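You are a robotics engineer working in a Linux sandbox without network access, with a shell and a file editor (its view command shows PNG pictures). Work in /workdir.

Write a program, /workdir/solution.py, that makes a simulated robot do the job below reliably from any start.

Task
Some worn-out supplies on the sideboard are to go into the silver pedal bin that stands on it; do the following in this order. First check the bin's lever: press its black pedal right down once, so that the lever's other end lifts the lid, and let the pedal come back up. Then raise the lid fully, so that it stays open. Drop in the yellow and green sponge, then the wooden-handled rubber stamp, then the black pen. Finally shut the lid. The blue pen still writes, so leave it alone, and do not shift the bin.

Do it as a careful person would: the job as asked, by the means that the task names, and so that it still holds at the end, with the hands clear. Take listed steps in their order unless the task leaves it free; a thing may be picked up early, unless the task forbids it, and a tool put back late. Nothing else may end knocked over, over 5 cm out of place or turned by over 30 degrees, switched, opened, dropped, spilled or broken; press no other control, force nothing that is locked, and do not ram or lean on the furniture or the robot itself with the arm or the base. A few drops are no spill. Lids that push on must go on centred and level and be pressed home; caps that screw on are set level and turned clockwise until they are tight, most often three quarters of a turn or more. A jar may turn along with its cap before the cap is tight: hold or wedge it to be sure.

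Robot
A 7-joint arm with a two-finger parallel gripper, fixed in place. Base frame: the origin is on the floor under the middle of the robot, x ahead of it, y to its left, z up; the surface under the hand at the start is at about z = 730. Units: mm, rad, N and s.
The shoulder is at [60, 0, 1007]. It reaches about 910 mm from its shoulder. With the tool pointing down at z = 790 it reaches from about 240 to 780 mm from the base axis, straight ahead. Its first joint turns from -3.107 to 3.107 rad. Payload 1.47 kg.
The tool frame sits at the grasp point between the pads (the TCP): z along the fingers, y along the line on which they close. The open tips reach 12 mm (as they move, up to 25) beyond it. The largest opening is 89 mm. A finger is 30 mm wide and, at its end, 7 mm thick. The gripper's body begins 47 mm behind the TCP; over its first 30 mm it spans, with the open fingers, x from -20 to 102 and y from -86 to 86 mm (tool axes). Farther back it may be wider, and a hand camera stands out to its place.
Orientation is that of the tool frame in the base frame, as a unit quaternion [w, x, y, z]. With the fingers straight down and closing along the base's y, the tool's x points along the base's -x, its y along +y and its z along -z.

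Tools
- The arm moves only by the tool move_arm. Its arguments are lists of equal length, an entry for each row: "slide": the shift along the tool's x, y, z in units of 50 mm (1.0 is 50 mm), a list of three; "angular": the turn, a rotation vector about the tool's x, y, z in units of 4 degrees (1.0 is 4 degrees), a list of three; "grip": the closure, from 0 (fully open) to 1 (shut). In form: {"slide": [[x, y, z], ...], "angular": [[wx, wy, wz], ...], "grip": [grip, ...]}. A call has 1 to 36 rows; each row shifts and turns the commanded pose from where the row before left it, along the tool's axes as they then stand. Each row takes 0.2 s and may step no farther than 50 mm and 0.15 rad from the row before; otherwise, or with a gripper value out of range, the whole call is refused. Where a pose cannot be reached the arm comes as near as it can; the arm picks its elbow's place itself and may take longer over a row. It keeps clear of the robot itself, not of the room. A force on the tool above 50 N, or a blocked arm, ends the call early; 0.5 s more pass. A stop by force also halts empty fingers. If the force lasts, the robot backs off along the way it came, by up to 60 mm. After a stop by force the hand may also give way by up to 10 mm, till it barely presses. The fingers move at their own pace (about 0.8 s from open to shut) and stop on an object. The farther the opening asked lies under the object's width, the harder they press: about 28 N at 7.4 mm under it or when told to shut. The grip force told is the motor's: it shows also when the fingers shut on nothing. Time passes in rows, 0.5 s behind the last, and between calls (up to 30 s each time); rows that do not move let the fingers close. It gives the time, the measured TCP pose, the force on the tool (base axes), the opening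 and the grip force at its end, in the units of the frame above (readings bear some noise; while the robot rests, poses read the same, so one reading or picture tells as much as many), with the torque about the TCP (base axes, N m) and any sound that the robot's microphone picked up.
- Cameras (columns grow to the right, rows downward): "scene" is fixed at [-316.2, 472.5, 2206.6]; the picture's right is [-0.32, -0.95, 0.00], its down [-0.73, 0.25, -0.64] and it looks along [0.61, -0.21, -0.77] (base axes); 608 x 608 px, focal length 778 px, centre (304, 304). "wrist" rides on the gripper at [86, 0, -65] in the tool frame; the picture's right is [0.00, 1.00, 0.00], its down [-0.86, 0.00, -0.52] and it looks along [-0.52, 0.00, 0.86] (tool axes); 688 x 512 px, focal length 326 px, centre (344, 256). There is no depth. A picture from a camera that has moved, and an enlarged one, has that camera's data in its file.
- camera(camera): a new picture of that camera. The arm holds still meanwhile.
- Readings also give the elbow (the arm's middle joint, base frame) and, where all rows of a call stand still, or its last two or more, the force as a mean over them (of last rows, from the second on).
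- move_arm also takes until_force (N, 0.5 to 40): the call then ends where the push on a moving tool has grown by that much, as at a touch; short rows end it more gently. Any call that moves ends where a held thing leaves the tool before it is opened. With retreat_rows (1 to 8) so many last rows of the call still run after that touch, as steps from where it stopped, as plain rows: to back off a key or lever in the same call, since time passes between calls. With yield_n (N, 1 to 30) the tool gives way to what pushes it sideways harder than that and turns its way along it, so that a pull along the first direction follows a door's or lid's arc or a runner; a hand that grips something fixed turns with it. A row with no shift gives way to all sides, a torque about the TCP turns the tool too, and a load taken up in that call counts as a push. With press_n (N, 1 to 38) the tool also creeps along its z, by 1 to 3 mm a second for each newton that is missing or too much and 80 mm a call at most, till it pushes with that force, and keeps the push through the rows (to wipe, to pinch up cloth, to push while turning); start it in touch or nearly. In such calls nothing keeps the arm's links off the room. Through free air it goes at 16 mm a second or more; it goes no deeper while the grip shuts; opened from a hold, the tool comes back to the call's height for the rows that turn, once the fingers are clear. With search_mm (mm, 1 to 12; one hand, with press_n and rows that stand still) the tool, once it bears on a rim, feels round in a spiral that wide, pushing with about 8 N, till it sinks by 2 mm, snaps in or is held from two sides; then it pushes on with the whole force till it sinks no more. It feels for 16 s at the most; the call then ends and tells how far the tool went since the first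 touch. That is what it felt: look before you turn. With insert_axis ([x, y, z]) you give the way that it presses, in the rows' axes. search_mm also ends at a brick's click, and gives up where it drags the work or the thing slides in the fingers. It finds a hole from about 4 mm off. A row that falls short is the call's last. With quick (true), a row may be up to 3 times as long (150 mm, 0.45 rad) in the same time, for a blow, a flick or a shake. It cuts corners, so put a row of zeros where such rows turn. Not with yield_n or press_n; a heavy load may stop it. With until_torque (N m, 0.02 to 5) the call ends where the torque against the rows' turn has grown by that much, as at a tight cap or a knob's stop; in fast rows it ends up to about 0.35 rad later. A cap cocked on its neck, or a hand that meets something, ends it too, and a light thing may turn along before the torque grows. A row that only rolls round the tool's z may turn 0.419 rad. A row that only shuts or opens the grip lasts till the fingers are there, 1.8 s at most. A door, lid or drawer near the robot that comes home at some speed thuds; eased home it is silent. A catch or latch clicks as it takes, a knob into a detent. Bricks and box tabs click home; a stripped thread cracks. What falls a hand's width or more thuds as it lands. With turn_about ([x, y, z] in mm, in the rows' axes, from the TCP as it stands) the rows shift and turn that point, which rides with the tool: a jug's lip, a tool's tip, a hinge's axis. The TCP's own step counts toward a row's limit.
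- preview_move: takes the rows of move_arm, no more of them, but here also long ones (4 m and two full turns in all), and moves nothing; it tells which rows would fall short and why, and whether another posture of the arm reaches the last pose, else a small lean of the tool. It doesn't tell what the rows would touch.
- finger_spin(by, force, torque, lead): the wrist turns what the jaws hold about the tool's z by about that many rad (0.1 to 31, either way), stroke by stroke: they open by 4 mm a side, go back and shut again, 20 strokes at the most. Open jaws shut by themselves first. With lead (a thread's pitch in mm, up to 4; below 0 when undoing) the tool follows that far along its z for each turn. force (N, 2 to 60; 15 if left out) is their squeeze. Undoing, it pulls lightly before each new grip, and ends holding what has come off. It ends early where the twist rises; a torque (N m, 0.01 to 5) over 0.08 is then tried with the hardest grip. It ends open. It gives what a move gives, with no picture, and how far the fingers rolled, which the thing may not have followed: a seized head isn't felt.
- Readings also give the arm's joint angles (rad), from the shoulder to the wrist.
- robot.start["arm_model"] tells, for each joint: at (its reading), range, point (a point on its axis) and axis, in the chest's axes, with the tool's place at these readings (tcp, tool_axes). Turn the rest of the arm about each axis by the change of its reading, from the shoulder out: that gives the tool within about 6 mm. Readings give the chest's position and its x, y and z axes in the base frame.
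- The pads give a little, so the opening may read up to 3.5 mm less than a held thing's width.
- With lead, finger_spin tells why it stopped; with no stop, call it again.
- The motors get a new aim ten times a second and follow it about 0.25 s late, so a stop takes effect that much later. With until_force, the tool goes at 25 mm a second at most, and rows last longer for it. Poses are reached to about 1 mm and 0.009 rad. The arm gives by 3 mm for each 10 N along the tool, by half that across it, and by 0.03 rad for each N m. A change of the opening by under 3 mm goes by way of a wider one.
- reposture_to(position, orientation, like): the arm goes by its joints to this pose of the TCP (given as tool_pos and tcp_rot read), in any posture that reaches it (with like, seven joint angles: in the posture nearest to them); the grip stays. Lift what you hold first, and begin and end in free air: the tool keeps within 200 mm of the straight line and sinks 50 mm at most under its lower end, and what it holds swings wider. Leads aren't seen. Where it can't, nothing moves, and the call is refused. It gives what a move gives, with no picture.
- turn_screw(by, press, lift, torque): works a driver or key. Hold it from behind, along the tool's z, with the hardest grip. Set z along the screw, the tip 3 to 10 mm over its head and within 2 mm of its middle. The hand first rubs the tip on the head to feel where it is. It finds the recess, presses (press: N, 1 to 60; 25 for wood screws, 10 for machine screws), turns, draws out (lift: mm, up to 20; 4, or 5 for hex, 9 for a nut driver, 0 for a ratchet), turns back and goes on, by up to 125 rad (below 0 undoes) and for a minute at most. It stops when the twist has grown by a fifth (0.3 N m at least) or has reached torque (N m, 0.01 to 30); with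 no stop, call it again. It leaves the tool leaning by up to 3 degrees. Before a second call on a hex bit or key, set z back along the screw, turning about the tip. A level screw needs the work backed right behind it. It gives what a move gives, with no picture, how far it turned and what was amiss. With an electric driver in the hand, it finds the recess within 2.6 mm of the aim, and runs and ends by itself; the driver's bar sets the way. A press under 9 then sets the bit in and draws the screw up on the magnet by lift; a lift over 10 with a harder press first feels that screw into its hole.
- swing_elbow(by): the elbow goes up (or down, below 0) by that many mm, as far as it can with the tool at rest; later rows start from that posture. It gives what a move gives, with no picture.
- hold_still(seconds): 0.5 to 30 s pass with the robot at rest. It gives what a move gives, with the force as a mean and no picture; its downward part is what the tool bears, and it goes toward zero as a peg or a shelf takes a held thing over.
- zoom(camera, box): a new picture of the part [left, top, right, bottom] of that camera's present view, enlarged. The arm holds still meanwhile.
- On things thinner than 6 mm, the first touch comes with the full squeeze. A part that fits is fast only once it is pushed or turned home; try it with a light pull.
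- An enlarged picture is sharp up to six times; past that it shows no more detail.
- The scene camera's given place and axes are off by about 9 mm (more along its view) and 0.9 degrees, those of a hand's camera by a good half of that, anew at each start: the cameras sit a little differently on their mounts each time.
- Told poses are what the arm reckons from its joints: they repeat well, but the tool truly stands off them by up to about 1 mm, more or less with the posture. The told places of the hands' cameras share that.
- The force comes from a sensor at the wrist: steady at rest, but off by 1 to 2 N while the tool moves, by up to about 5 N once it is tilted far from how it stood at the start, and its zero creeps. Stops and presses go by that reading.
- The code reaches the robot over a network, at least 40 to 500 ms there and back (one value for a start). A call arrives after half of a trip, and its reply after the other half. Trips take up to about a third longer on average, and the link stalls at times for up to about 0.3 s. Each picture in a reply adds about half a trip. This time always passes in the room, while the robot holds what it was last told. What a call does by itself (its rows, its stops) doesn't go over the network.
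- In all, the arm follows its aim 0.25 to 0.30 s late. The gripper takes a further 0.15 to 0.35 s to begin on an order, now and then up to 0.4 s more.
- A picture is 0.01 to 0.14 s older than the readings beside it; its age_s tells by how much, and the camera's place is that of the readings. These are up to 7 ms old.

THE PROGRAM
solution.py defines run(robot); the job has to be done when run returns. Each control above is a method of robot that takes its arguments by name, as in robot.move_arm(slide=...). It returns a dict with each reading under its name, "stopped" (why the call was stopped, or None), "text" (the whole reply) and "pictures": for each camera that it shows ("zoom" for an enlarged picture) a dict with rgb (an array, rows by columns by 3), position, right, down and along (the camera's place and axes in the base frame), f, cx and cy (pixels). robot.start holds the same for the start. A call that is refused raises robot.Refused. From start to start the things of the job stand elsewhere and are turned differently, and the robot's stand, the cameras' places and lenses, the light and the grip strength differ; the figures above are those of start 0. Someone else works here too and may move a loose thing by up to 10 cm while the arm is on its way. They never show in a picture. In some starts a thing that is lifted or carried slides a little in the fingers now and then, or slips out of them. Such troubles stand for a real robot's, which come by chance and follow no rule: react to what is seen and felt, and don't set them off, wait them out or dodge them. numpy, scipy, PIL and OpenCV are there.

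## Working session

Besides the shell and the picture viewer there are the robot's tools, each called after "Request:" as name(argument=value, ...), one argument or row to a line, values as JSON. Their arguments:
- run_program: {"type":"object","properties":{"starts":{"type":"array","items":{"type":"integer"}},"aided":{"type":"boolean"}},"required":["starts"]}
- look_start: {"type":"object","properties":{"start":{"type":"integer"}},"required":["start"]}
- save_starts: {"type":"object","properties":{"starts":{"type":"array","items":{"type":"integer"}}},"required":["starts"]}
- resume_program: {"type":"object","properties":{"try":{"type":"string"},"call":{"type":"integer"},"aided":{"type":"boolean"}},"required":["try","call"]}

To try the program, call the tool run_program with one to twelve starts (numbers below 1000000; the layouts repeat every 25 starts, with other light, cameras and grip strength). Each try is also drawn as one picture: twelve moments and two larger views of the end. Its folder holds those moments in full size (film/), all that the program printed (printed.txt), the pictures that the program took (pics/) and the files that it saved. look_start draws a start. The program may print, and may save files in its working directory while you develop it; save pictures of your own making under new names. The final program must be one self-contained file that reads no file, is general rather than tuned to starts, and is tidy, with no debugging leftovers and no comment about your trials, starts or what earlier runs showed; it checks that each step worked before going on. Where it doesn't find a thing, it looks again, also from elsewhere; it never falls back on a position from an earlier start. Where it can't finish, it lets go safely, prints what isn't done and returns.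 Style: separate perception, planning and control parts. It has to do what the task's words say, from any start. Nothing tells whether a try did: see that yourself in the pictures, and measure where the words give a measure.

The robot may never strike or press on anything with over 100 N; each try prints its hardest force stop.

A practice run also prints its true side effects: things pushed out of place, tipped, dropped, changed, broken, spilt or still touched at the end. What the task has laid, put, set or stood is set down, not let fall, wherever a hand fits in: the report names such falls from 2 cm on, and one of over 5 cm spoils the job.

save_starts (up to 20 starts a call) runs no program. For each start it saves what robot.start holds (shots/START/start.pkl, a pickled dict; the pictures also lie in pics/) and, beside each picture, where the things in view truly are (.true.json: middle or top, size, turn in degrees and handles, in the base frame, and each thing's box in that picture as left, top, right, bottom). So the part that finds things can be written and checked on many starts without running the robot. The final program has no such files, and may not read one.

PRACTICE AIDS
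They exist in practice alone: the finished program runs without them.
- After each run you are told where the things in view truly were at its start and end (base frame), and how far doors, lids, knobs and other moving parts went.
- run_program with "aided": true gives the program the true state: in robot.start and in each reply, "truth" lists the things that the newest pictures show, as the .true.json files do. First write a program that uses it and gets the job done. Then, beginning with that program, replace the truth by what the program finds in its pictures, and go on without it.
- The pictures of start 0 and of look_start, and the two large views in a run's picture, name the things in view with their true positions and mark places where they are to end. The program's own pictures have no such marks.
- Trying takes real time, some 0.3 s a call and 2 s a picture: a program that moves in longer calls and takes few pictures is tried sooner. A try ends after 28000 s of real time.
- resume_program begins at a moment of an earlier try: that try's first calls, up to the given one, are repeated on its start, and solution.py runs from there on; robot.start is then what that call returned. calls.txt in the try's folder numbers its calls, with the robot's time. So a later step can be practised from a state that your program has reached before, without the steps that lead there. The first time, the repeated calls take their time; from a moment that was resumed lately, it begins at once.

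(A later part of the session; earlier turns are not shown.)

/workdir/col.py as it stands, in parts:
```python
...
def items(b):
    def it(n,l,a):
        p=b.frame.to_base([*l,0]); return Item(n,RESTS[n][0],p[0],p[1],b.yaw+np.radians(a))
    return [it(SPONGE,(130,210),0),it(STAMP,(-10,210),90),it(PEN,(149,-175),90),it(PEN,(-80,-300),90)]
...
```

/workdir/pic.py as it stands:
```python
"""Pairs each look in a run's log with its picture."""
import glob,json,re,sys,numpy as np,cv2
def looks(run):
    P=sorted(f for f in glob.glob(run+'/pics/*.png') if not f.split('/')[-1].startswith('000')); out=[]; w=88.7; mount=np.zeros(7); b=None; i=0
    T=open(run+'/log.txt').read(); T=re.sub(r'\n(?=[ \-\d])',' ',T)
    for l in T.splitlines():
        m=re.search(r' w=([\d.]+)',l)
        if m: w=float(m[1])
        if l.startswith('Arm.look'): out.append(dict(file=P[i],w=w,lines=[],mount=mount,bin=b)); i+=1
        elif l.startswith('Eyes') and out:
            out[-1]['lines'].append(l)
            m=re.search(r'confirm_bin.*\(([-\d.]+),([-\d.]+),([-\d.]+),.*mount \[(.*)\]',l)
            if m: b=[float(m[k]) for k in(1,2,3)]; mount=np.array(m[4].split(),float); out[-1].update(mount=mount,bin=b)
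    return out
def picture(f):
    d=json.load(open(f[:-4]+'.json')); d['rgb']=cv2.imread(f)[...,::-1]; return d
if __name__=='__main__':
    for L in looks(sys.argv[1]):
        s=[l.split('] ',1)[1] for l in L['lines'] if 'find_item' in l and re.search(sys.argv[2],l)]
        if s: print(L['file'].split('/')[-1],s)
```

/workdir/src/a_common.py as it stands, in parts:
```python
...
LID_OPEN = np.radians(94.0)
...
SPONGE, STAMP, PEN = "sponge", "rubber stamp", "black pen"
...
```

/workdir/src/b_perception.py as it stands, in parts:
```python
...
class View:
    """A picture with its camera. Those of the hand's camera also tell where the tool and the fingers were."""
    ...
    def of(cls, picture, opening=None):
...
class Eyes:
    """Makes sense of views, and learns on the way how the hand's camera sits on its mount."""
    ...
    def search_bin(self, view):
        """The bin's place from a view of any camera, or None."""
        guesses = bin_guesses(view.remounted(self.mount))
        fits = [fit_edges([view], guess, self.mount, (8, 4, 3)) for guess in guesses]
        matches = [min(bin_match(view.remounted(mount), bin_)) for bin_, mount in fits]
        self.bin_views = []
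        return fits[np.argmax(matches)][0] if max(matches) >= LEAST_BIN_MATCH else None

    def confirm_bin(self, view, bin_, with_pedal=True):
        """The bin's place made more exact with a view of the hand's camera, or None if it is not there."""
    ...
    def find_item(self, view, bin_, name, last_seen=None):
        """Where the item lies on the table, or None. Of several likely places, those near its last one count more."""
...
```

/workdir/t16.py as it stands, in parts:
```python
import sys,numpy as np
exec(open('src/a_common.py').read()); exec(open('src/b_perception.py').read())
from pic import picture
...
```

Request:
run_program(
  starts=[308,402,403,405,407,409,410,411,413,414,418,421],
)

```text
start 308: the program ran to its end; ended at 279 s after 102 calls; force stops 0; side effects: none; picture: runs/022_start308/film.png
truly, at the start (base frame, mm): pedal middle [390.0, 300.0, 769.0], turned to -0.0 degrees (shut 0.0, open 6.0); pedal bin lid middle [539.0, 300.0, 1093.0], turned to -0.0 degrees (shut 0.0, open 94.0); sponge middle [410.0, 90.0, 746.0]; pedal bin middle [540.0, 300.0, 902.0], turned -90.0 degrees; rubber stamp middle [550.0, 90.0, 769.0], turned 90.0 degrees; pen middle [391.0, 475.0, 735.0], turned 90.0 degrees
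truly, at the end (base frame, mm): pedal middle [390.0, 300.0, 769.0], turned to -0.0 degrees (shut 0.0, open 6.0); pedal bin lid middle [539.0, 300.0, 1093.0], turned to -0.0 degrees (shut 0.0, open 94.0); pedal bin middle [540.0, 300.0, 902.0], turned -90.0 degrees
truly, parts that move: pedal turns from 0 (shut) to 6 (open) degrees: -0 at the start, -0 to 6.4 on the way, -0 at the end; pedal bin lid turns from 0 (shut) to 94 (open) degrees: -0 at the start, -0 to 94 on the way, -0 at the end; right sideboard door turns from 0 (shut) to 108 (open) degrees: 0 at the start, 0 to 0 on the way, 0 at the end; left supply cupboard door turns from 0 (shut) to 108 (open) degrees: 0 at the start, 0 to 0 on the way, 0 at the end; parcel scale tare button slides from 0 (shut) to 2 (open) mm: -0 at the start, -0 to -0 on the way, -0 at the end

start 402: the program ran to its end; ended at 246 s after 102 calls; force stops 0; side effects: none; picture: runs/022_start402/film.png
truly, at the start (base frame, mm): pedal middle [390.0, 300.0, 769.0], turned to -0.0 degrees (shut 0.0, open 6.0); pedal bin lid middle [539.0, 300.0, 1093.0], turned to -0.0 degrees (shut 0.0, open 94.0); sponge middle [410.0, 90.0, 746.0]; pedal bin middle [540.0, 300.0, 902.0], turned -90.0 degrees; rubber stamp middle [550.0, 90.0, 769.0], turned 90.0 degrees; pen middle [391.0, 475.0, 735.0], turned 90.0 degrees
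truly, at the end (base frame, mm): pedal middle [390.0, 300.0, 769.0], turned to -0.0 degrees (shut 0.0, open 6.0); pedal bin lid middle [539.0, 300.0, 1093.0], turned to -0.0 degrees (shut 0.0, open 94.0); pedal bin middle [540.0, 300.0, 902.0], turned -90.0 degrees
truly, parts that move: pedal turns from 0 (shut) to 6 (open) degrees: -0 at the start, -0 to 6.4 on the way, -0 at the end; pedal bin lid turns from 0 (shut) to 94 (open) degrees: -0 at the start, -0 to 94 on the way, -0 at the end; right sideboard door turns from 0 (shut) to 108 (open) degrees: 0 at the start, 0 to 0 on the way, 0 at the end; left supply cupboard door turns from 0 (shut) to 108 (open) degrees: 0 at the start, 0 to 0 on the way, 0 at the end; parcel scale tare button slides from 0 (shut) to 2 (open) mm: -0 at the start, -0 to -0 on the way, -0 at the end

start 403: the program ran to its end; ended at 267 s after 106 calls; force stops 0; side effects: none; picture: runs/022_start403/film.png
truly, at the start (base frame, mm): pedal middle [390.0, 300.0, 769.0], turned to -0.0 degrees (shut 0.0, open 6.0); pedal bin lid middle [539.0, 300.0, 1093.0], turned to -0.0 degrees (shut 0.0, open 94.0); sponge middle [410.0, 90.0, 746.0]; pedal bin middle [540.0, 300.0, 902.0], turned -90.0 degrees; rubber stamp middle [550.0, 90.0, 769.0], turned 90.0 degrees; pen middle [391.0, 475.0, 735.0], turned 90.0 degrees
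truly, at the end (base frame, mm): pedal middle [390.0, 300.0, 769.0], turned to -0.0 degrees (shut 0.0, open 6.0); pedal bin lid middle [539.0, 300.0, 1093.0], turned to -0.0 degrees (shut 0.0, open 94.0); pedal bin middle [540.0, 300.0, 902.0], turned -90.0 degrees
truly, parts that move: pedal turns from 0 (shut) to 6 (open) degrees: -0 at the start, -0 to 6.4 on the way, -0 at the end; pedal bin lid turns from 0 (shut) to 94 (open) degrees: -0 at the start, -0 to 94 on the way, -0 at the end; right sideboard door turns from 0 (shut) to 108 (open) degrees: 0 at the start, 0 to 0 on the way, 0 at the end; left supply cupboard door turns from 0 (shut) to 108 (open) degrees: 0 at the start, 0 to 0 on the way, 0 at the end; parcel scale tare button slides from 0 (shut) to 2 (open) mm: -0 at the start, -0 to -0 on the way, -0 at the end

start 405: the program ran to its end; ended at 299 s after 102 calls; force stops 0; side effects: none; picture: runs/022_start405/film.png
truly, at the start (base frame, mm): pedal middle [390.0, 300.0, 769.0], turned to -0.0 degrees (shut 0.0, open 6.0); pedal bin lid middle [539.0, 300.0, 1093.0], turned to -0.0 degrees (shut 0.0, open 94.0); sponge middle [410.0, 90.0, 746.0]; pedal bin middle [540.0, 300.0, 902.0], turned -90.0 degrees; rubber stamp middle [550.0, 90.0, 769.0], turned 90.0 degrees; pen middle [391.0, 475.0, 735.0], turned 90.0 degrees
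truly, at the end (base frame, mm): pedal middle [390.0, 300.0, 769.0], turned to -0.0 degrees (shut 0.0, open 6.0); pedal bin lid middle [539.0, 300.0, 1093.0], turned to -0.0 degrees (shut 0.0, open 94.0); pedal bin middle [540.0, 300.0, 902.0], turned -90.0 degrees
truly, parts that move: pedal turns from 0 (shut) to 6 (open) degrees: -0 at the start, -0 to 6.3 on the way, -0 at the end; pedal bin lid turns from 0 (shut) to 94 (open) degrees: -0 at the start, -0 to 94 on the way, -0 at the end; right sideboard door turns from 0 (shut) to 108 (open) degrees: 0 at the start, 0 to 0 on the way, 0 at the end; left supply cupboard door turns from 0 (shut) to 108 (open) degrees: 0 at the start, 0 to 0 on the way, 0 at the end; parcel scale tare button slides from 0 (shut) to 2 (open) mm: -0 at the start, -0 to -0 on the way, -0 at the end

start 407: the program ran to its end; ended at 293 s after 102 calls; force stops 0; side effects: none; picture: runs/022_start407/film.png
truly, at the start (base frame, mm): pedal middle [390.0, 300.0, 769.0], turned to -0.0 degrees (shut 0.0, open 6.0); pedal bin lid middle [539.0, 300.0, 1093.0], turned to -0.0 degrees (shut 0.0, open 94.0); sponge middle [410.0, 90.0, 746.0]; pedal bin middle [540.0, 300.0, 902.0], turned -90.0 degrees; rubber stamp middle [550.0, 90.0, 769.0], turned 90.0 degrees; pen middle [391.0, 475.0, 735.0], turned 90.0 degrees
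truly, at the end (base frame, mm): pedal middle [390.0, 300.0, 769.0], turned to -0.0 degrees (shut 0.0, open 6.0); pedal bin lid middle [539.0, 300.0, 1093.0], turned to -0.0 degrees (shut 0.0, open 94.0); pedal bin middle [540.0, 300.0, 902.0], turned -90.0 degrees
truly, parts that move: pedal turns from 0 (shut) to 6 (open) degrees: -0 at the start, -0 to 6.4 on the way, -0 at the end; pedal bin lid turns from 0 (shut) to 94 (open) degrees: -0 at the start, -0 to 94 on the way, -0 at the end; right sideboard door turns from 0 (shut) to 108 (open) degrees: 0 at the start, 0 to 0 on the way, 0 at the end; left supply cupboard door turns from 0 (shut) to 108 (open) degrees: 0 at the start, 0 to 0 on the way, 0 at the end; parcel scale tare button slides from 0 (shut) to 2 (open) mm: -0 at the start, -0 to -0 on the way, -0 at the end

start 409: the program ran to its end; ended at 270 s after 102 calls; force stops 0; side effects: none; picture: runs/022_start409/film.png
truly, at the start (base frame, mm): pedal middle [390.0, 300.0, 769.0], turned to -0.0 degrees (shut 0.0, open 6.0); pedal bin lid middle [539.0, 300.0, 1093.0], turned to -0.0 degrees (shut 0.0, open 94.0); sponge middle [410.0, 90.0, 746.0]; pedal bin middle [540.0, 300.0, 902.0], turned -90.0 degrees; rubber stamp middle [550.0, 90.0, 769.0], turned 90.0 degrees; pen middle [391.0, 475.0, 735.0], turned 90.0 degrees
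truly, at the end (base frame, mm): pedal middle [390.0, 300.0, 769.0], turned to -0.0 degrees (shut 0.0, open 6.0); pedal bin lid middle [539.0, 300.0, 1093.0], turned to -0.0 degrees (shut 0.0, open 94.0); pedal bin middle [540.0, 300.0, 902.0], turned -90.0 degrees
truly, parts that move: pedal turns from 0 (shut) to 6 (open) degrees: -0 at the start, -0 to 6.4 on the way, -0 at the end; pedal bin lid turns from 0 (shut) to 94 (open) degrees: -0 at the start, -0 to 94 on the way, -0 at the end; right sideboard door turns from 0 (shut) to 108 (open) degrees: 0 at the start, 0 to 0 on the way, 0 at the end; left supply cupboard door turns from 0 (shut) to 108 (open) degrees: 0 at the start, 0 to 0 on the way, 0 at the end; parcel scale tare button slides from 0 (shut) to 2 (open) mm: -0 at the start, -0 to -0 on the way, -0 at the end

start 410: the program ran to its end; ended at 291 s after 114 calls; force stops 0; side effects: none; picture: runs/022_start410/film.png
truly, at the start (base frame, mm): pedal middle [390.0, 300.0, 769.0], turned to -0.0 degrees (shut 0.0, open 6.0); pedal bin lid middle [539.0, 300.0, 1093.0], turned to -0.0 degrees (shut 0.0, open 94.0); sponge middle [410.0, 90.0, 746.0]; pedal bin middle [540.0, 300.0, 902.0], turned -90.0 degrees; rubber stamp middle [550.0, 90.0, 769.0], turned 90.0 degrees; pen middle [391.0, 475.0, 735.0], turned 90.0 degrees
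truly, at the end (base frame, mm): pedal middle [390.0, 300.0, 769.0], turned to -0.0 degrees (shut 0.0, open 6.0); pedal bin lid middle [539.0, 300.0, 1093.0], turned to -0.0 degrees (shut 0.0, open 94.0); pedal bin middle [540.0, 300.0, 902.0], turned -90.0 degrees
truly, parts that move: pedal turns from 0 (shut) to 6 (open) degrees: -0 at the start, -0 to 6.4 on the way, -0 at the end; pedal bin lid turns from 0 (shut) to 94 (open) degrees: -0 at the start, -0 to 94 on the way, -0 at the end; right sideboard door turns from 0 (shut) to 108 (open) degrees: 0 at the start, 0 to 0 on the way, 0 at the end; left supply cupboard door turns from 0 (shut) to 108 (open) degrees: 0 at the start, 0 to 0 on the way, 0 at the end; parcel scale tare button slides from 0 (shut) to 2 (open) mm: -0 at the start, -0 to -0 on the way, -0 at the end

start 411: the program ran to its end; ended at 251 s after 102 calls; force stops 0; side effects: none; picture: runs/022_start411/film.png
truly, at the start (base frame, mm): pedal middle [390.0, 300.0, 769.0], turned to -0.0 degrees (shut 0.0, open 6.0); pedal bin lid middle [539.0, 300.0, 1093.0], turned to -0.0 degrees (shut 0.0, open 94.0); sponge middle [410.0, 90.0, 746.0]; pedal bin middle [540.0, 300.0, 902.0], turned -90.0 degrees; rubber stamp middle [550.0, 90.0, 769.0], turned 90.0 degrees; pen middle [391.0, 475.0, 735.0], turned 90.0 degrees
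truly, at the end (base frame, mm): pedal middle [390.0, 300.0, 769.0], turned to -0.0 degrees (shut 0.0, open 6.0); pedal bin lid middle [539.0, 300.0, 1093.0], turned to -0.0 degrees (shut 0.0, open 94.0); pedal bin middle [540.0, 300.0, 902.0], turned -90.0 degrees
truly, parts that move: pedal turns from 0 (shut) to 6 (open) degrees: -0 at the start, -0 to 6.4 on the way, -0 at the end; pedal bin lid turns from 0 (shut) to 94 (open) degrees: -0 at the start, -0 to 94 on the way, -0 at the end; right sideboard door turns from 0 (shut) to 108 (open) degrees: 0 at the start, 0 to 0 on the way, 0 at the end; left supply cupboard door turns from 0 (shut) to 108 (open) degrees: 0 at the start, 0 to 0 on the way, 0 at the end

start 413: the program ran to its end; ended at 257 s after 106 calls; force stops 0; side effects: none; picture: runs/022_start413/film.png
truly, at the start (base frame, mm): pedal middle [390.0, 300.0, 769.0], turned to -0.0 degrees (shut 0.0, open 6.0); pedal bin lid middle [539.0, 300.0, 1093.0], turned to -0.0 degrees (shut 0.0, open 94.0); sponge middle [410.0, 90.0, 746.0]; pedal bin middle [540.0, 300.0, 902.0], turned -90.0 degrees; rubber stamp middle [550.0, 90.0, 769.0], turned 90.0 degrees; pen middle [391.0, 475.0, 735.0], turned 90.0 degrees
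truly, at the end (base frame, mm): pedal middle [390.0, 300.0, 769.0], turned to -0.0 degrees (shut 0.0, open 6.0); pedal bin lid middle [539.0, 300.0, 1093.0], turned to -0.0 degrees (shut 0.0, open 94.0); pedal bin middle [540.0, 300.0, 902.0], turned -90.0 degrees
truly, parts that move: pedal turns from 0 (shut) to 6 (open) degrees: -0 at the start, -0 to 6.4 on the way, -0 at the end; pedal bin lid turns from 0 (shut) to 94 (open) degrees: -0 at the start, -0 to 94 on the way, -0 at the end; right sideboard door turns from 0 (shut) to 108 (open) degrees: 0 at the start, 0 to 0 on the way, 0 at the end; left supply cupboard door turns from 0 (shut) to 108 (open) degrees: 0 at the start, 0 to 0 on the way, 0 at the end

start 414: the program ran to its end; ended at 281 s after 102 calls; force stops 0; side effects: none; picture: runs/022_start414/film.png
truly, at the start (base frame, mm): pedal middle [390.0, 300.0, 769.0], turned to -0.0 degrees (shut 0.0, open 6.0); pedal bin lid middle [539.0, 300.0, 1093.0], turned to -0.0 degrees (shut 0.0, open 94.0); sponge middle [410.0, 90.0, 746.0]; pedal bin middle [540.0, 300.0, 902.0], turned -90.0 degrees; rubber stamp middle [550.0, 90.0, 769.0], turned 90.0 degrees; pen middle [391.0, 475.0, 735.0], turned 90.0 degrees
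truly, at the end (base frame, mm): pedal middle [390.0, 300.0, 769.0], turned to -0.0 degrees (shut 0.0, open 6.0); pedal bin lid middle [539.0, 300.0, 1093.0], turned to -0.0 degrees (shut 0.0, open 94.0); pedal bin middle [540.0, 300.0, 902.0], turned -90.0 degrees
truly, parts that move: pedal turns from 0 (shut) to 6 (open) degrees: -0 at the start, -0 to 6.4 on the way, -0 at the end; pedal bin lid turns from 0 (shut) to 94 (open) degrees: -0 at the start, -0 to 94 on the way, -0 at the end; right sideboard door turns from 0 (shut) to 108 (open) degrees: 0 at the start, 0 to 0 on the way, 0 at the end; left supply cupboard door turns from 0 (shut) to 108 (open) degrees: 0 at the start, 0 to 0 on the way, 0 at the end

start 418: the program ran to its end; ended at 288 s after 106 calls; force stops 0; side effects: none; picture: runs/022_start418/film.png
truly, at the start (base frame, mm): pedal middle [390.0, 300.0, 769.0], turned to -0.0 degrees (shut 0.0, open 6.0); pedal bin lid middle [539.0, 300.0, 1093.0], turned to -0.0 degrees (shut 0.0, open 94.0); sponge middle [410.0, 90.0, 746.0]; pedal bin middle [540.0, 300.0, 902.0], turned -90.0 degrees; rubber stamp middle [550.0, 90.0, 769.0], turned 90.0 degrees; pen middle [391.0, 475.0, 735.0], turned 90.0 degrees
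truly, at the end (base frame, mm): pedal middle [390.0, 300.0, 769.0], turned to -0.0 degrees (shut 0.0, open 6.0); pedal bin lid middle [539.0, 300.0, 1093.0], turned to -0.0 degrees (shut 0.0, open 94.0); pedal bin middle [540.0, 300.0, 902.0], turned -90.0 degrees
truly, parts that move: pedal turns from 0 (shut) to 6 (open) degrees: -0 at the start, -0 to 6.4 on the way, -0 at the end; pedal bin lid turns from 0 (shut) to 94 (open) degrees: -0 at the start, -0 to 94 on the way, -0 at the end; right sideboard door turns from 0 (shut) to 108 (open) degrees: 0 at the start, 0 to 0 on the way, 0 at the end; left supply cupboard door turns from 0 (shut) to 108 (open) degrees: 0 at the start, 0 to 0 on the way, 0 at the end

start 421: the program ran to its end; ended at 302 s after 106 calls; force stops 0; side effects: none; picture: runs/022_start421/film.png
truly, at the start (base frame, mm): pedal middle [390.0, 300.0, 769.0], turned to -0.0 degrees (shut 0.0, open 6.0); pedal bin lid middle [539.0, 300.0, 1093.0], turned to -0.0 degrees (shut 0.0, open 94.0); sponge middle [410.0, 90.0, 746.0]; pedal bin middle [540.0, 300.0, 902.0], turned -90.0 degrees; rubber stamp middle [550.0, 90.0, 769.0], turned 90.0 degrees; pen middle [391.0, 475.0, 735.0], turned 90.0 degrees
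truly, at the end (base frame, mm): pedal middle [390.0, 300.0, 769.0], turned to -0.0 degrees (shut 0.0, open 6.0); pedal bin lid middle [539.0, 300.0, 1093.0], turned to -0.0 degrees (shut 0.0, open 94.0); pedal bin middle [540.0, 300.0, 902.0], turned -90.0 degrees
truly, parts that move: pedal turns from 0 (shut) to 6 (open) degrees: -0 at the start, -0 to 6.4 on the way, -0 at the end; pedal bin lid turns from 0 (shut) to 94 (open) degrees: -0 at the start, -0 to 94 on the way, -0 at the end; right sideboard door turns from 0 (shut) to 108 (open) degrees: 0 at the start, 0 to 0 on the way, 0 at the end; left supply cupboard door turns from 0 (shut) to 108 (open) degrees: 0 at the start, 0 to 0 on the way, 0 at the end
```

Request:
run_program(
  starts=[504,515,516,506,517,501,519,523,548,529,522,524],
)

```text
start 504: the program ran to its end; ended at 272 s after 102 calls; force stops 0; side effects: none; picture: runs/023_start504/film.png
truly, at the start (base frame, mm): pedal middle [629.0, 148.0, 769.0], turned to -0.0 degrees (shut 0.0, open 6.0); pedal bin lid middle [735.0, 43.0, 1093.0], turned to -0.0 degrees (shut 0.0, open 94.0); sponge middle [495.0, -14.0, 746.0]; pedal bin middle [735.0, 42.0, 902.0], turned -135.0 degrees; rubber stamp middle [594.0, -113.0, 769.0], turned 45.0 degrees; pen middle [754.0, 271.0, 735.0], turned 45.0 degrees
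truly, at the end (base frame, mm): pedal middle [630.0, 149.0, 769.0], turned to -0.0 degrees (shut 0.0, open 6.0); pedal bin lid middle [735.0, 43.0, 1093.0], turned to -0.0 degrees (shut 0.0, open 94.0); pedal bin middle [736.0, 42.0, 902.0], turned -135.0 degrees
truly, parts that move: pedal turns from 0 (shut) to 6 (open) degrees: -0 at the start, -0 to 6.3 on the way, -0 at the end; pedal bin lid turns from 0 (shut) to 94 (open) degrees: -0 at the start, -0 to 94 on the way, -0 at the end; right sideboard door turns from 0 (shut) to 108 (open) degrees: 0 at the start, 0 to 0 on the way, 0 at the end; left supply cupboard door turns from 0 (shut) to 108 (open) degrees: 0 at the start, 0 to 0 on the way, 0 at the end; parcel scale tare button slides from 0 (shut) to 2 (open) mm: -0 at the start, -0 to -0 on the way, -0 at the end

start 515: the program ran to its end; ended at 248 s after 102 calls; force stops 0; side effects: none; picture: runs/023_start515/film.png
truly, at the start (base frame, mm): pedal middle [629.0, 148.0, 769.0], turned to -0.0 degrees (shut 0.0, open 6.0); pedal bin lid middle [735.0, 43.0, 1093.0], turned to -0.0 degrees (shut 0.0, open 94.0); sponge middle [495.0, -14.0, 746.0]; pedal bin middle [735.0, 42.0, 902.0], turned -135.0 degrees; rubber stamp middle [594.0, -113.0, 769.0], turned 45.0 degrees; pen middle [754.0, 271.0, 735.0], turned 45.0 degrees
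truly, at the end (base frame, mm): pedal middle [630.0, 149.0, 769.0], turned to -0.0 degrees (shut 0.0, open 6.0); pedal bin lid middle [735.0, 43.0, 1093.0], turned to -0.0 degrees (shut 0.0, open 94.0); pedal bin middle [736.0, 42.0, 902.0], turned -135.0 degrees
truly, parts that move: pedal turns from 0 (shut) to 6 (open) degrees: -0 at the start, -0 to 6.4 on the way, -0 at the end; pedal bin lid turns from 0 (shut) to 94 (open) degrees: -0 at the start, -0 to 94 on the way, -0 at the end; right sideboard door turns from 0 (shut) to 108 (open) degrees: 0 at the start, 0 to 0 on the way, 0 at the end; left supply cupboard door turns from 0 (shut) to 108 (open) degrees: 0 at the start, 0 to 0 on the way, 0 at the end; parcel scale tare button slides from 0 (shut) to 2 (open) mm: -0 at the start, -0 to -0 on the way, -0 at the end

start 516: the program ran to its end; ended at 253 s after 101 calls; force stops 0; side effects: none; picture: runs/023_start516/film.png
truly, at the start (base frame, mm): pedal middle [629.0, 148.0, 769.0], turned to -0.0 degrees (shut 0.0, open 6.0); pedal bin lid middle [735.0, 43.0, 1093.0], turned to -0.0 degrees (shut 0.0, open 94.0); sponge middle [495.0, -14.0, 746.0]; pedal bin middle [735.0, 42.0, 902.0], turned -135.0 degrees; rubber stamp middle [594.0, -113.0, 769.0], turned 45.0 degrees; pen middle [754.0, 271.0, 735.0], turned 45.0 degrees
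truly, at the end (base frame, mm): pedal middle [630.0, 149.0, 769.0], turned to -0.0 degrees (shut 0.0, open 6.0); pedal bin lid middle [735.0, 43.0, 1093.0], turned to -0.0 degrees (shut 0.0, open 94.0); pedal bin middle [736.0, 42.0, 902.0], turned -135.0 degrees
truly, parts that move: pedal turns from 0 (shut) to 6 (open) degrees: -0 at the start, -0 to 6.4 on the way, -0 at the end; pedal bin lid turns from 0 (shut) to 94 (open) degrees: -0 at the start, -0 to 94 on the way, -0 at the end; right sideboard door turns from 0 (shut) to 108 (open) degrees: 0 at the start, 0 to 0 on the way, 0 at the end; left supply cupboard door turns from 0 (shut) to 108 (open) degrees: 0 at the start, 0 to 0 on the way, 0 at the end; parcel scale tare button slides from 0 (shut) to 2 (open) mm: -0 at the start, -0 to -0 on the way, -0 at the end

start 506: the program ran to its end; ended at 303 s after 114 calls; force stops 0; side effects: none; picture: runs/023_start506/film.png
truly, at the start (base frame, mm): pedal middle [559.0, -64.0, 769.0], turned to -0.0 degrees (shut 0.0, open 6.0); pedal bin lid middle [664.0, -169.0, 1093.0], turned to -0.0 degrees (shut 0.0, open 94.0); sponge middle [424.0, -226.0, 746.0]; pedal bin middle [665.0, -170.0, 902.0], turned -135.0 degrees; rubber stamp middle [523.0, -325.0, 769.0], turned 45.0 degrees; pen middle [683.0, 59.0, 735.0], turned 45.0 degrees
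truly, at the end (base frame, mm): pedal middle [559.0, -64.0, 769.0], turned to -0.0 degrees (shut 0.0, open 6.0); pedal bin lid middle [664.0, -169.0, 1093.0], turned to -0.0 degrees (shut 0.0, open 94.0); pedal bin middle [665.0, -170.0, 902.0], turned -135.0 degrees
truly, parts that move: pedal turns from 0 (shut) to 6 (open) degrees: -0 at the start, -0 to 6.4 on the way, -0 at the end; pedal bin lid turns from 0 (shut) to 94 (open) degrees: -0 at the start, -0 to 94 on the way, -0 at the end; right sideboard door turns from 0 (shut) to 108 (open) degrees: 0 at the start, 0 to 0 on the way, 0 at the end; left supply cupboard door turns from 0 (shut) to 108 (open) degrees: 0 at the start, 0 to 0 on the way, 0 at the end; parcel scale tare button slides from 0 (shut) to 2 (open) mm: -0 at the start, -0 to -0 on the way, -0 at the end; middle sideboard door turns from 0 (shut) to 108 (open) degrees: 0 at the start, 0 to 0 on the way, 0 at the end

start 517: the program ran to its end; ended at 247 s after 102 calls; force stops 0; side effects: none; picture: runs/023_start517/film.png
truly, at the start (base frame, mm): pedal middle [559.0, -64.0, 769.0], turned to -0.0 degrees (shut 0.0, open 6.0); pedal bin lid middle [664.0, -169.0, 1093.0], turned to -0.0 degrees (shut 0.0, open 94.0); sponge middle [424.0, -226.0, 746.0]; pedal bin middle [665.0, -170.0, 902.0], turned -135.0 degrees; rubber stamp middle [523.0, -325.0, 769.0], turned 45.0 degrees; pen middle [683.0, 59.0, 735.0], turned 45.0 degrees
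truly, at the end (base frame, mm): pedal middle [559.0, -64.0, 769.0], turned to -0.0 degrees (shut 0.0, open 6.0); pedal bin lid middle [664.0, -169.0, 1093.0], turned to -0.0 degrees (shut 0.0, open 94.0); pedal bin middle [665.0, -170.0, 902.0], turned -135.0 degrees
truly, parts that move: pedal turns from 0 (shut) to 6 (open) degrees: -0 at the start, -0 to 6.4 on the way, -0 at the end; pedal bin lid turns from 0 (shut) to 94 (open) degrees: -0 at the start, -0 to 94 on the way, -0 at the end; right sideboard door turns from 0 (shut) to 108 (open) degrees: 0 at the start, 0 to 0 on the way, 0 at the end; left supply cupboard door turns from 0 (shut) to 108 (open) degrees: 0 at the start, 0 to 0 on the way, 0 at the end; parcel scale tare button slides from 0 (shut) to 2 (open) mm: -0 at the start, -0 to -0 on the way, -0 at the end

start 501: the program ran to its end; ended at 255 s after 102 calls; force stops 0; side effects: none; picture: runs/023_start501/film.png
truly, at the start (base frame, mm): pedal middle [440.0, 250.0, 769.0], turned to -0.0 degrees (shut 0.0, open 6.0); pedal bin lid middle [589.0, 250.0, 1093.0], turned to -0.0 degrees (shut 0.0, open 94.0); sponge middle [460.0, 40.0, 746.0]; pedal bin middle [590.0, 250.0, 902.0], turned -90.0 degrees; rubber stamp middle [600.0, 40.0, 769.0], turned 90.0 degrees; pen middle [441.0, 425.0, 735.0], turned 90.0 degrees
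truly, at the end (base frame, mm): pedal middle [440.0, 250.0, 769.0], turned to -0.0 degrees (shut 0.0, open 6.0); pedal bin lid middle [589.0, 250.0, 1093.0], turned to -0.0 degrees (shut 0.0, open 94.0); pedal bin middle [590.0, 250.0, 902.0], turned -90.0 degrees
truly, parts that move: pedal turns from 0 (shut) to 6 (open) degrees: -0 at the start, -0 to 6.4 on the way, -0 at the end; pedal bin lid turns from 0 (shut) to 94 (open) degrees: -0 at the start, -0 to 94 on the way, -0 at the end; right sideboard door turns from 0 (shut) to 108 (open) degrees: 0 at the start, 0 to 0 on the way, 0 at the end; left supply cupboard door turns from 0 (shut) to 108 (open) degrees: 0 at the start, 0 to 0 on the way, 0 at the end

start 519: the program ran to its end; ended at 247 s after 102 calls; force stops 0; side effects: none; picture: runs/023_start519/film.png
truly, at the start (base frame, mm): pedal middle [440.0, 250.0, 769.0], turned to -0.0 degrees (shut 0.0, open 6.0); pedal bin lid middle [589.0, 250.0, 1093.0], turned to -0.0 degrees (shut 0.0, open 94.0); sponge middle [460.0, 40.0, 746.0]; pedal bin middle [590.0, 250.0, 902.0], turned -90.0 degrees; rubber stamp middle [600.0, 40.0, 769.0], turned 90.0 degrees; pen middle [441.0, 425.0, 735.0], turned 90.0 degrees
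truly, at the end (base frame, mm): pedal middle [440.0, 250.0, 769.0], turned to -0.0 degrees (shut 0.0, open 6.0); pedal bin lid middle [589.0, 250.0, 1093.0], turned to -0.0 degrees (shut 0.0, open 94.0); pedal bin middle [590.0, 250.0, 902.0], turned -90.0 degrees
truly, parts that move: pedal turns from 0 (shut) to 6 (open) degrees: -0 at the start, -0 to 6.4 on the way, -0 at the end; pedal bin lid turns from 0 (shut) to 94 (open) degrees: -0 at the start, -0 to 94 on the way, -0 at the end; right sideboard door turns from 0 (shut) to 108 (open) degrees: 0 at the start, 0 to 0 on the way, 0 at the end; left supply cupboard door turns from 0 (shut) to 108 (open) degrees: 0 at the start, 0 to 0 on the way, 0 at the end

start 523: the program ran to its end; ended at 323 s after 118 calls; force stops 0; side effects: none; picture: runs/023_start523/film.png
truly, at the start (base frame, mm): pedal middle [490.0, 250.0, 769.0], turned to -0.0 degrees (shut 0.0, open 6.0); pedal bin lid middle [639.0, 250.0, 1093.0], turned to -0.0 degrees (shut 0.0, open 94.0); sponge middle [510.0, 40.0, 746.0]; pedal bin middle [640.0, 250.0, 902.0], turned -90.0 degrees; rubber stamp middle [650.0, 40.0, 769.0], turned 90.0 degrees; pen middle [491.0, 425.0, 735.0], turned 90.0 degrees
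truly, at the end (base frame, mm): pedal middle [490.0, 250.0, 769.0], turned to -0.0 degrees (shut 0.0, open 6.0); pedal bin lid middle [639.0, 250.0, 1093.0], turned to -0.0 degrees (shut 0.0, open 94.0); pedal bin middle [640.0, 250.0, 902.0], turned -90.0 degrees
truly, parts that move: pedal turns from 0 (shut) to 6 (open) degrees: -0 at the start, -0 to 6.4 on the way, -0 at the end; pedal bin lid turns from 0 (shut) to 94 (open) degrees: -0 at the start, -0 to 94 on the way, -0 at the end; right sideboard door turns from 0 (shut) to 108 (open) degrees: 0 at the start, 0 to 0 on the way, 0 at the end; left supply cupboard door turns from 0 (shut) to 108 (open) degrees: 0 at the start, 0 to 0 on the way, 0 at the end

start 548: the program ran to its end; ended at 273 s after 106 calls; force stops 0; side effects: none; picture: runs/023_start548/film.png
truly, at the start (base frame, mm): pedal middle [490.0, 250.0, 769.0], turned to -0.0 degrees (shut 0.0, open 6.0); pedal bin lid middle [639.0, 250.0, 1093.0], turned to -0.0 degrees (shut 0.0, open 94.0); sponge middle [510.0, 40.0, 746.0]; pedal bin middle [640.0, 250.0, 902.0], turned -90.0 degrees; rubber stamp middle [650.0, 40.0, 769.0], turned 90.0 degrees; pen middle [491.0, 425.0, 735.0], turned 90.0 degrees
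truly, at the end (base frame, mm): pedal middle [490.0, 250.0, 769.0], turned to -0.0 degrees (shut 0.0, open 6.0); pedal bin lid middle [639.0, 250.0, 1093.0], turned to -0.0 degrees (shut 0.0, open 94.0); pedal bin middle [640.0, 250.0, 902.0], turned -90.0 degrees
truly, parts that move: pedal turns from 0 (shut) to 6 (open) degrees: -0 at the start, -0 to 6.4 on the way, -0 at the end; pedal bin lid turns from 0 (shut) to 94 (open) degrees: -0 at the start, -0 to 94 on the way, -0 at the end; right sideboard door turns from 0 (shut) to 108 (open) degrees: 0 at the start, 0 to 0 on the way, 0 at the end; left supply cupboard door turns from 0 (shut) to 108 (open) degrees: 0 at the start, 0 to 0 on the way, 0 at the end; parcel scale tare button slides from 0 (shut) to 2 (open) mm: -0 at the start, -0 to -0 on the way, -0 at the end

start 529: the program ran to its end; ended at 268 s after 102 calls; force stops 0; side effects: none; picture: runs/023_start529/film.png
truly, at the start (base frame, mm): pedal middle [629.0, 148.0, 769.0], turned to -0.0 degrees (shut 0.0, open 6.0); pedal bin lid middle [735.0, 43.0, 1093.0], turned to -0.0 degrees (shut 0.0, open 94.0); sponge middle [495.0, -14.0, 746.0]; pedal bin middle [735.0, 42.0, 902.0], turned -135.0 degrees; rubber stamp middle [594.0, -113.0, 769.0], turned 45.0 degrees; pen middle [754.0, 271.0, 735.0], turned 45.0 degrees
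truly, at the end (base frame, mm): pedal middle [630.0, 148.0, 769.0], turned to -0.0 degrees (shut 0.0, open 6.0); pedal bin lid middle [735.0, 43.0, 1093.0], turned to -0.0 degrees (shut 0.0, open 94.0); pedal bin middle [736.0, 42.0, 902.0], turned -135.0 degrees
truly, parts that move: pedal turns from 0 (shut) to 6 (open) degrees: -0 at the start, -0 to 6.4 on the way, -0 at the end; pedal bin lid turns from 0 (shut) to 94 (open) degrees: -0 at the start, -0 to 94 on the way, -0 at the end; right sideboard door turns from 0 (shut) to 108 (open) degrees: 0 at the start, 0 to 0 on the way, 0 at the end; left supply cupboard door turns from 0 (shut) to 108 (open) degrees: 0 at the start, 0 to 0 on the way, 0 at the end

start 522: the program ran to its end; ended at 257 s after 106 calls; force stops 0; side effects: none; picture: runs/023_start522/film.png
truly, at the start (base frame, mm): pedal middle [390.0, 300.0, 769.0], turned to -0.0 degrees (shut 0.0, open 6.0); pedal bin lid middle [539.0, 300.0, 1093.0], turned to -0.0 degrees (shut 0.0, open 94.0); sponge middle [410.0, 90.0, 746.0]; pedal bin middle [540.0, 300.0, 902.0], turned -90.0 degrees; rubber stamp middle [550.0, 90.0, 769.0], turned 90.0 degrees; pen middle [391.0, 475.0, 735.0], turned 90.0 degrees
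truly, at the end (base frame, mm): pedal middle [390.0, 300.0, 769.0], turned to -0.0 degrees (shut 0.0, open 6.0); pedal bin lid middle [539.0, 300.0, 1093.0], turned to -0.0 degrees (shut 0.0, open 94.0); pedal bin middle [540.0, 300.0, 902.0], turned -90.0 degrees
truly, parts that move: pedal turns from 0 (shut) to 6 (open) degrees: -0 at the start, -0 to 6.3 on the way, -0 at the end; pedal bin lid turns from 0 (shut) to 94 (open) degrees: -0 at the start, -0 to 94 on the way, -0 at the end; right sideboard door turns from 0 (shut) to 108 (open) degrees: 0 at the start, 0 to 0 on the way, 0 at the end; left supply cupboard door turns from 0 (shut) to 108 (open) degrees: 0 at the start, 0 to 0 on the way, 0 at the end

start 524: the program ran to its end; ended at 260 s after 102 calls; force stops 0; side effects: none; picture: runs/023_start524/film.png
truly, at the start (base frame, mm): pedal middle [390.0, 300.0, 769.0], turned to -0.0 degrees (shut 0.0, open 6.0); pedal bin lid middle [539.0, 300.0, 1093.0], turned to -0.0 degrees (shut 0.0, open 94.0); sponge middle [410.0, 90.0, 746.0]; pedal bin middle [540.0, 300.0, 902.0], turned -90.0 degrees; rubber stamp middle [550.0, 90.0, 769.0], turned 90.0 degrees; pen middle [391.0, 475.0, 735.0], turned 90.0 degrees
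truly, at the end (base frame, mm): pedal middle [390.0, 300.0, 769.0], turned to -0.0 degrees (shut 0.0, open 6.0); pedal bin lid middle [539.0, 300.0, 1093.0], turned to -0.0 degrees (shut 0.0, open 94.0); pedal bin middle [540.0, 300.0, 902.0], turned -90.0 degrees
truly, parts that move: pedal turns from 0 (shut) to 6 (open) degrees: -0 at the start, -0 to 6.4 on the way, -0 at the end; pedal bin lid turns from 0 (shut) to 94 (open) degrees: -0 at the start, -0 to 94 on the way, -0 at the end; right sideboard door turns from 0 (shut) to 108 (open) degrees: 0 at the start, 0 to 0 on the way, 0 at the end; left supply cupboard door turns from 0 (shut) to 108 (open) degrees: 0 at the start, 0 to 0 on the way, 0 at the end
```

View /workdir/runs/022_start410/film.png

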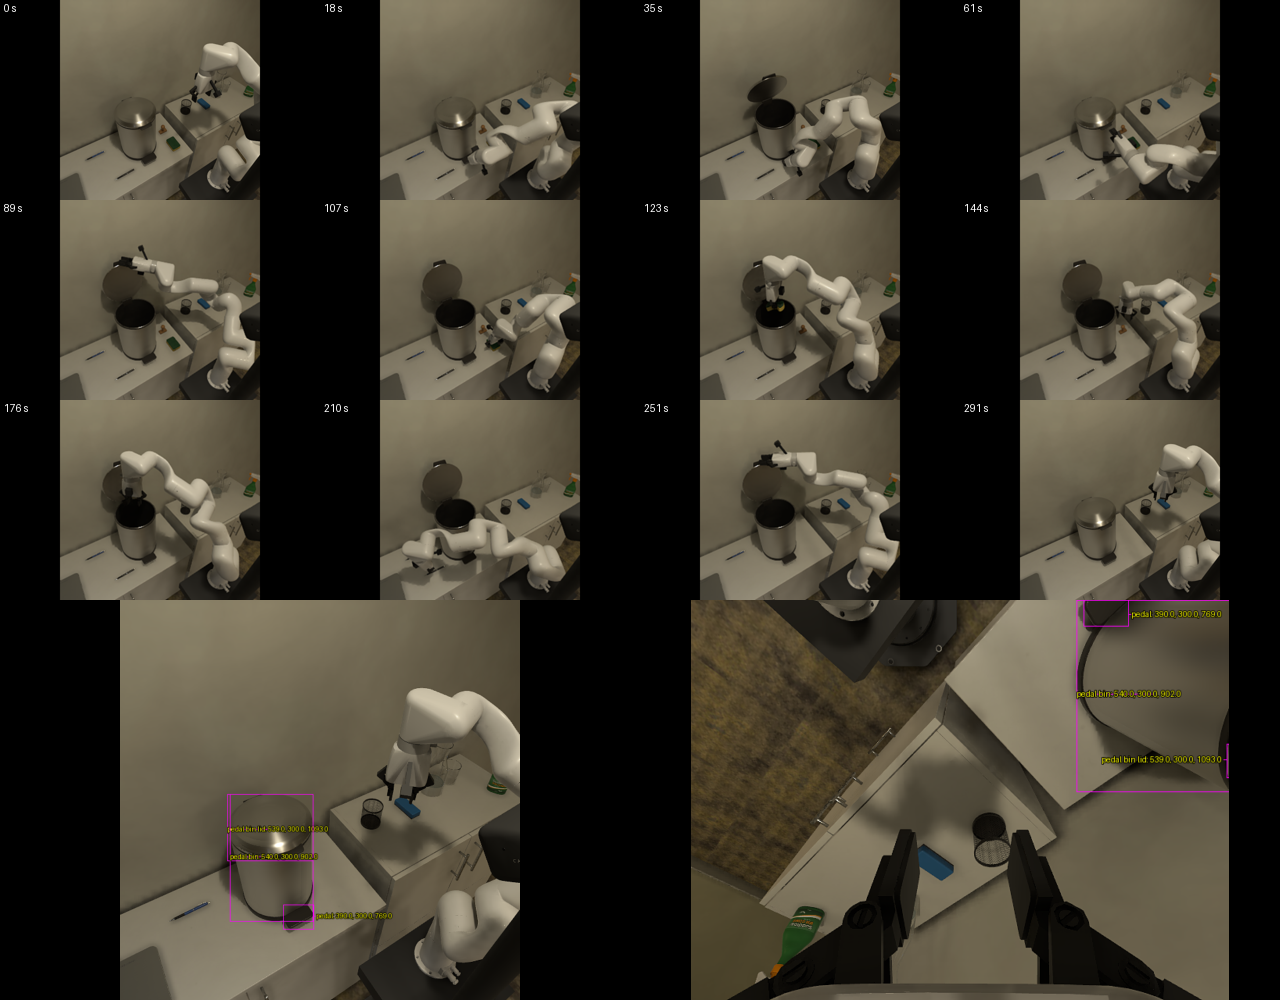

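```bash
cd /workdir && cat runs/022_*/printed.txt runs/023_*/printed.txt | wc -c; cmp solution.py runs/023_start524/solution.py && echo same; python3 - <<'E'
import glob,difflib
from PIL import Image,ImageDraw
def seq(r): return [l.split()[-1] for l in open(r+'/calls.txt') if l[0].isdigit()]
def times(r): return [l.split()[1] for l in open(r+'/calls.txt') if l[0].isdigit()]
base=seq('runs/023_start524')
for r in sorted(glob.glob('runs/02[23]_*')):
    s=seq(r)
    if s!=base:
        t=times(r)
        print(r,[(op,f'#{j1+1}',t[min(j1,len(t)-1)],''.join(x[0] for x in base[i1:i2]),''.join(x[0] for x in s[j1:j2])) for op,i1,i2,j1,j2 in difflib.SequenceMatcher(None,base,s,autojunk=False).get_opcodes() if op!='equal'])
print(''.join(x[0] for x in base))
R=sorted(glob.glob('runs/023_*')); m=Image.new('RGB',(1600,1200))
for i,r in enumerate(R):
    im=Image.open(r+'/film.png').convert('RGB').crop((120,600,520,1000)); ImageDraw.Draw(im).text((5,5),r[-3:],fill='white'); m.paste(im,(i%4*400,i//4*400))
m.save('/tmp/ends.png')
E
```

```text
0
same
runs/022_start403 [('insert', '#50', '133.1', '', 'pmcc')]
runs/022_start410 [('insert', '#79', '203.0', '', 'cpmcpmmmmcmm')]
runs/022_start413 [('insert', '#50', '129.3', '', 'pmcc')]
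runs/022_start418 [('insert', '#50', '144.6', '', 'pmcc')]
runs/022_start421 [('insert', '#50', '149.3', '', 'pmcc')]
runs/023_start506 [('insert', '#79', '209.4', '', 'cpmcpmmmmcmm')]
runs/023_start516 [('delete', '#36', '97.9', 'm', '')]
runs/023_start522 [('insert', '#50', '127.7', '', 'pmcc')]
runs/023_start523 [('insert', '#53', '157.8', '', 'cpmc'), ('insert', '#72', '201.9', '', 'pmcpmmmmcmmc')]
runs/023_start548 [('insert', '#50', '131.8', '', 'pmcc')]
ccrpmcmpmcmmmmcmmmmcmpmcmmmmmcmpmcpmmmcmmpmcmmmmmpmcpmmmcmmpmcmmmmmpmcpmmmmcmmpmcmmmmmpmcmmmmmmmcpmcpm
```

View /tmp/ends.png

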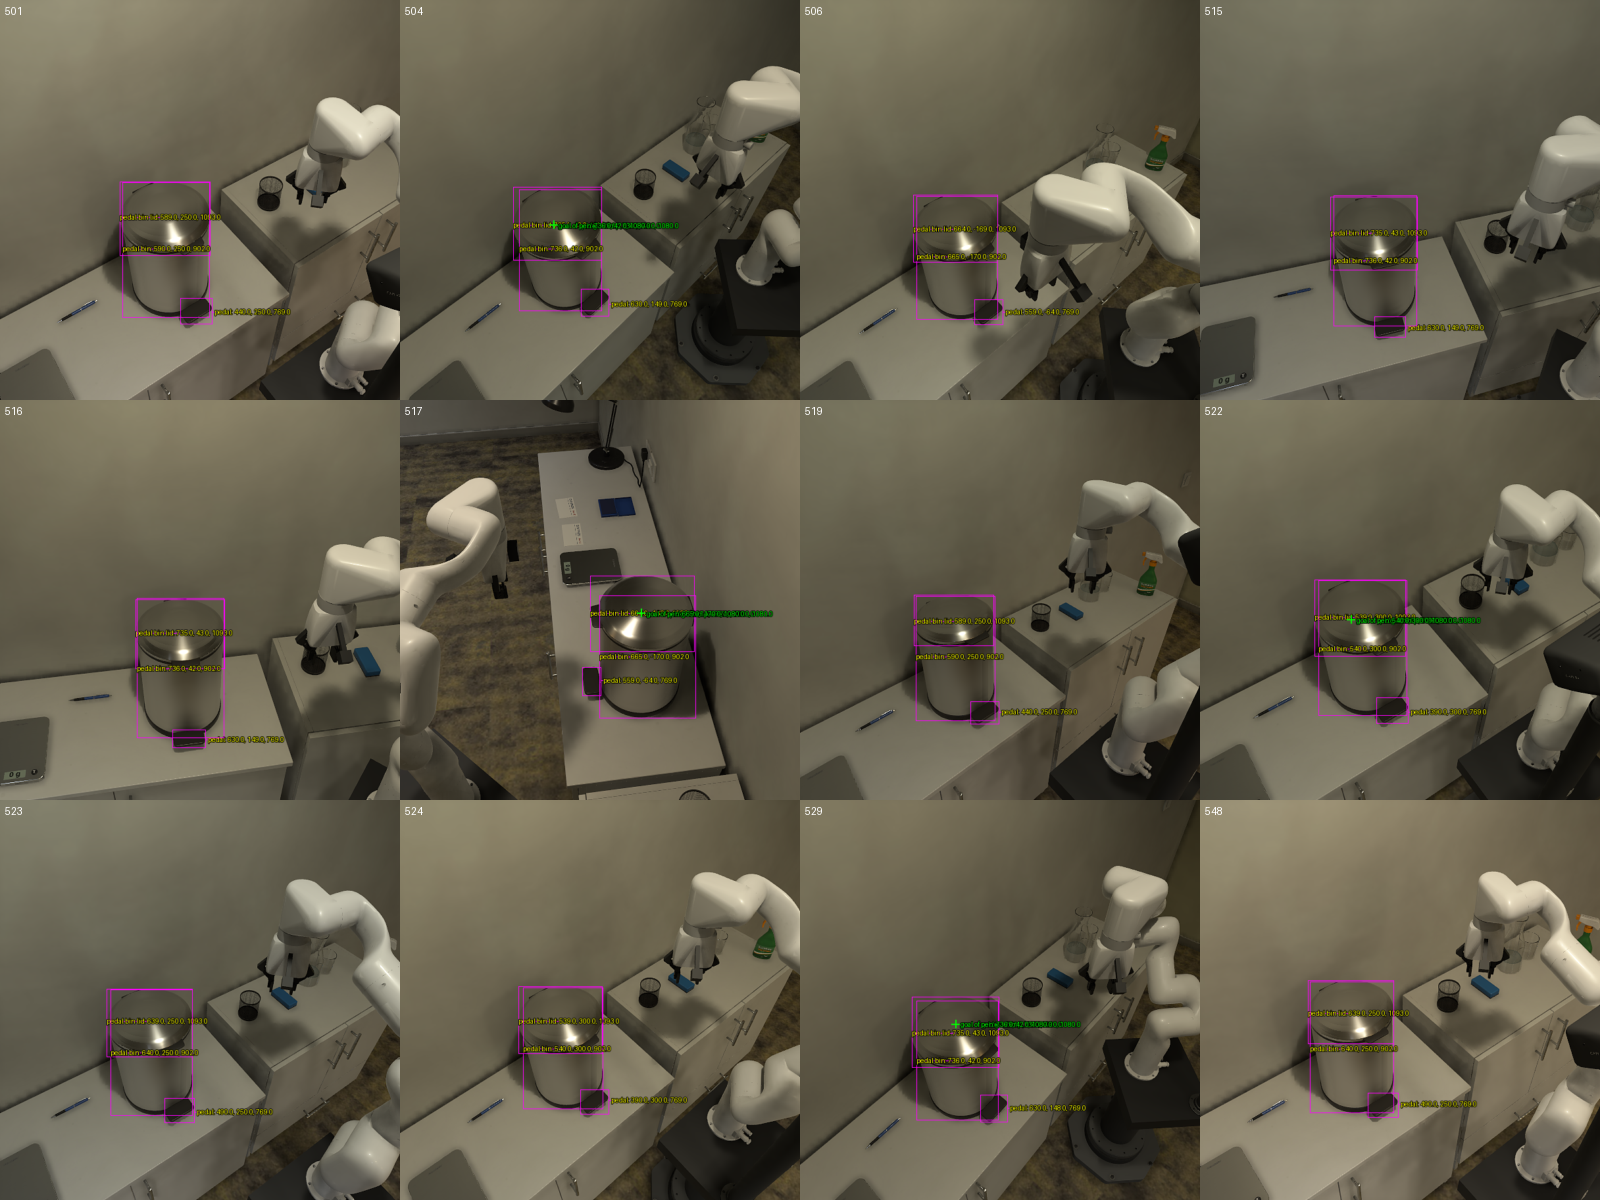

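```bash
cd /workdir && cat > t18.py <<'E'
import glob,numpy as np
exec(open('src/a_common.py').read()); exec(open('src/b_perception.py').read())
from pic import picture
from PIL import Image,ImageDraw
def cams(r):
    L=[l.split() for l in open(r+'/calls.txt') if l[0].isdigit()]
    C=[int(l[0]) for l in L if l[-1]=='camera']; P=[f for f in sorted(glob.glob(r+'/pics/*.png')) if '/000_' not in f]
    return dict(zip(C,P))
m=Image.new('RGB',(1720,3*256+0))
for j,(r,lo,hi) in enumerate((('022_start410',70,88),('023_start506',70,88),('023_start523',74,92))):
    C=cams('runs/'+r); fs=[(c,f) for c,f in C.items() if lo<=c<=hi][:5]
    for i,(c,f) in enumerate(fs):
        im=Image.open(f).convert('RGB').resize((344,256)); ImageDraw.Draw(im).text((5,5),f'{r[-3:]} #{c}',fill='yellow'); m.paste(im,(i*344,j*256))
m.save('/tmp/pens.png')
for r in ('022_start403','022_start413','022_start418','022_start421','023_start522','023_start523','023_start548'):
    C=cams('runs/'+r); P=list(C.items()); V=lambda f,w=88.7: View.of(picture(f),w)
    e=Eyes(V(P[0][1])); b=e.confirm_bin(V(P[2][1]),e.search_bin(V(P[2][1]))); b=replace(b,lid=LID_OPEN); out=[]
    for c,f in P:
        if c in(6,33) or 50<=c<=57:
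            it=e.find_item(V(f),replace(b,lid=0.0) if c==6 else b,STAMP); out.append((c,it and (round(it.x),round(it.y))))
    print(r,out)
E
python3 t18.py
```

```text
022_start403 [(6, (553, 87)), (52, (548, 92)), (53, (548, 92)), (56, (548, 92))]
022_start413 [(6, (552, 87)), (52, (549, 93)), (53, (549, 92)), (56, (548, 93))]
022_start418 [(6, (548, 88)), (52, (547, 92)), (53, (547, 92)), (56, (547, 93))]
022_start421 [(6, (547, 90)), (52, (547, 92)), (53, (548, 92)), (56, (548, 92))]
023_start522 [(6, (556, 87)), (52, (548, 92)), (53, (548, 92)), (56, (549, 91))]
023_start523 [(6, (648, 39)), (52, (649, 40)), (53, (649, 40)), (56, (649, 39))]
023_start548 [(6, (650, 39)), (52, (650, 41)), (53, (650, 41)), (56, (650, 41))]
```

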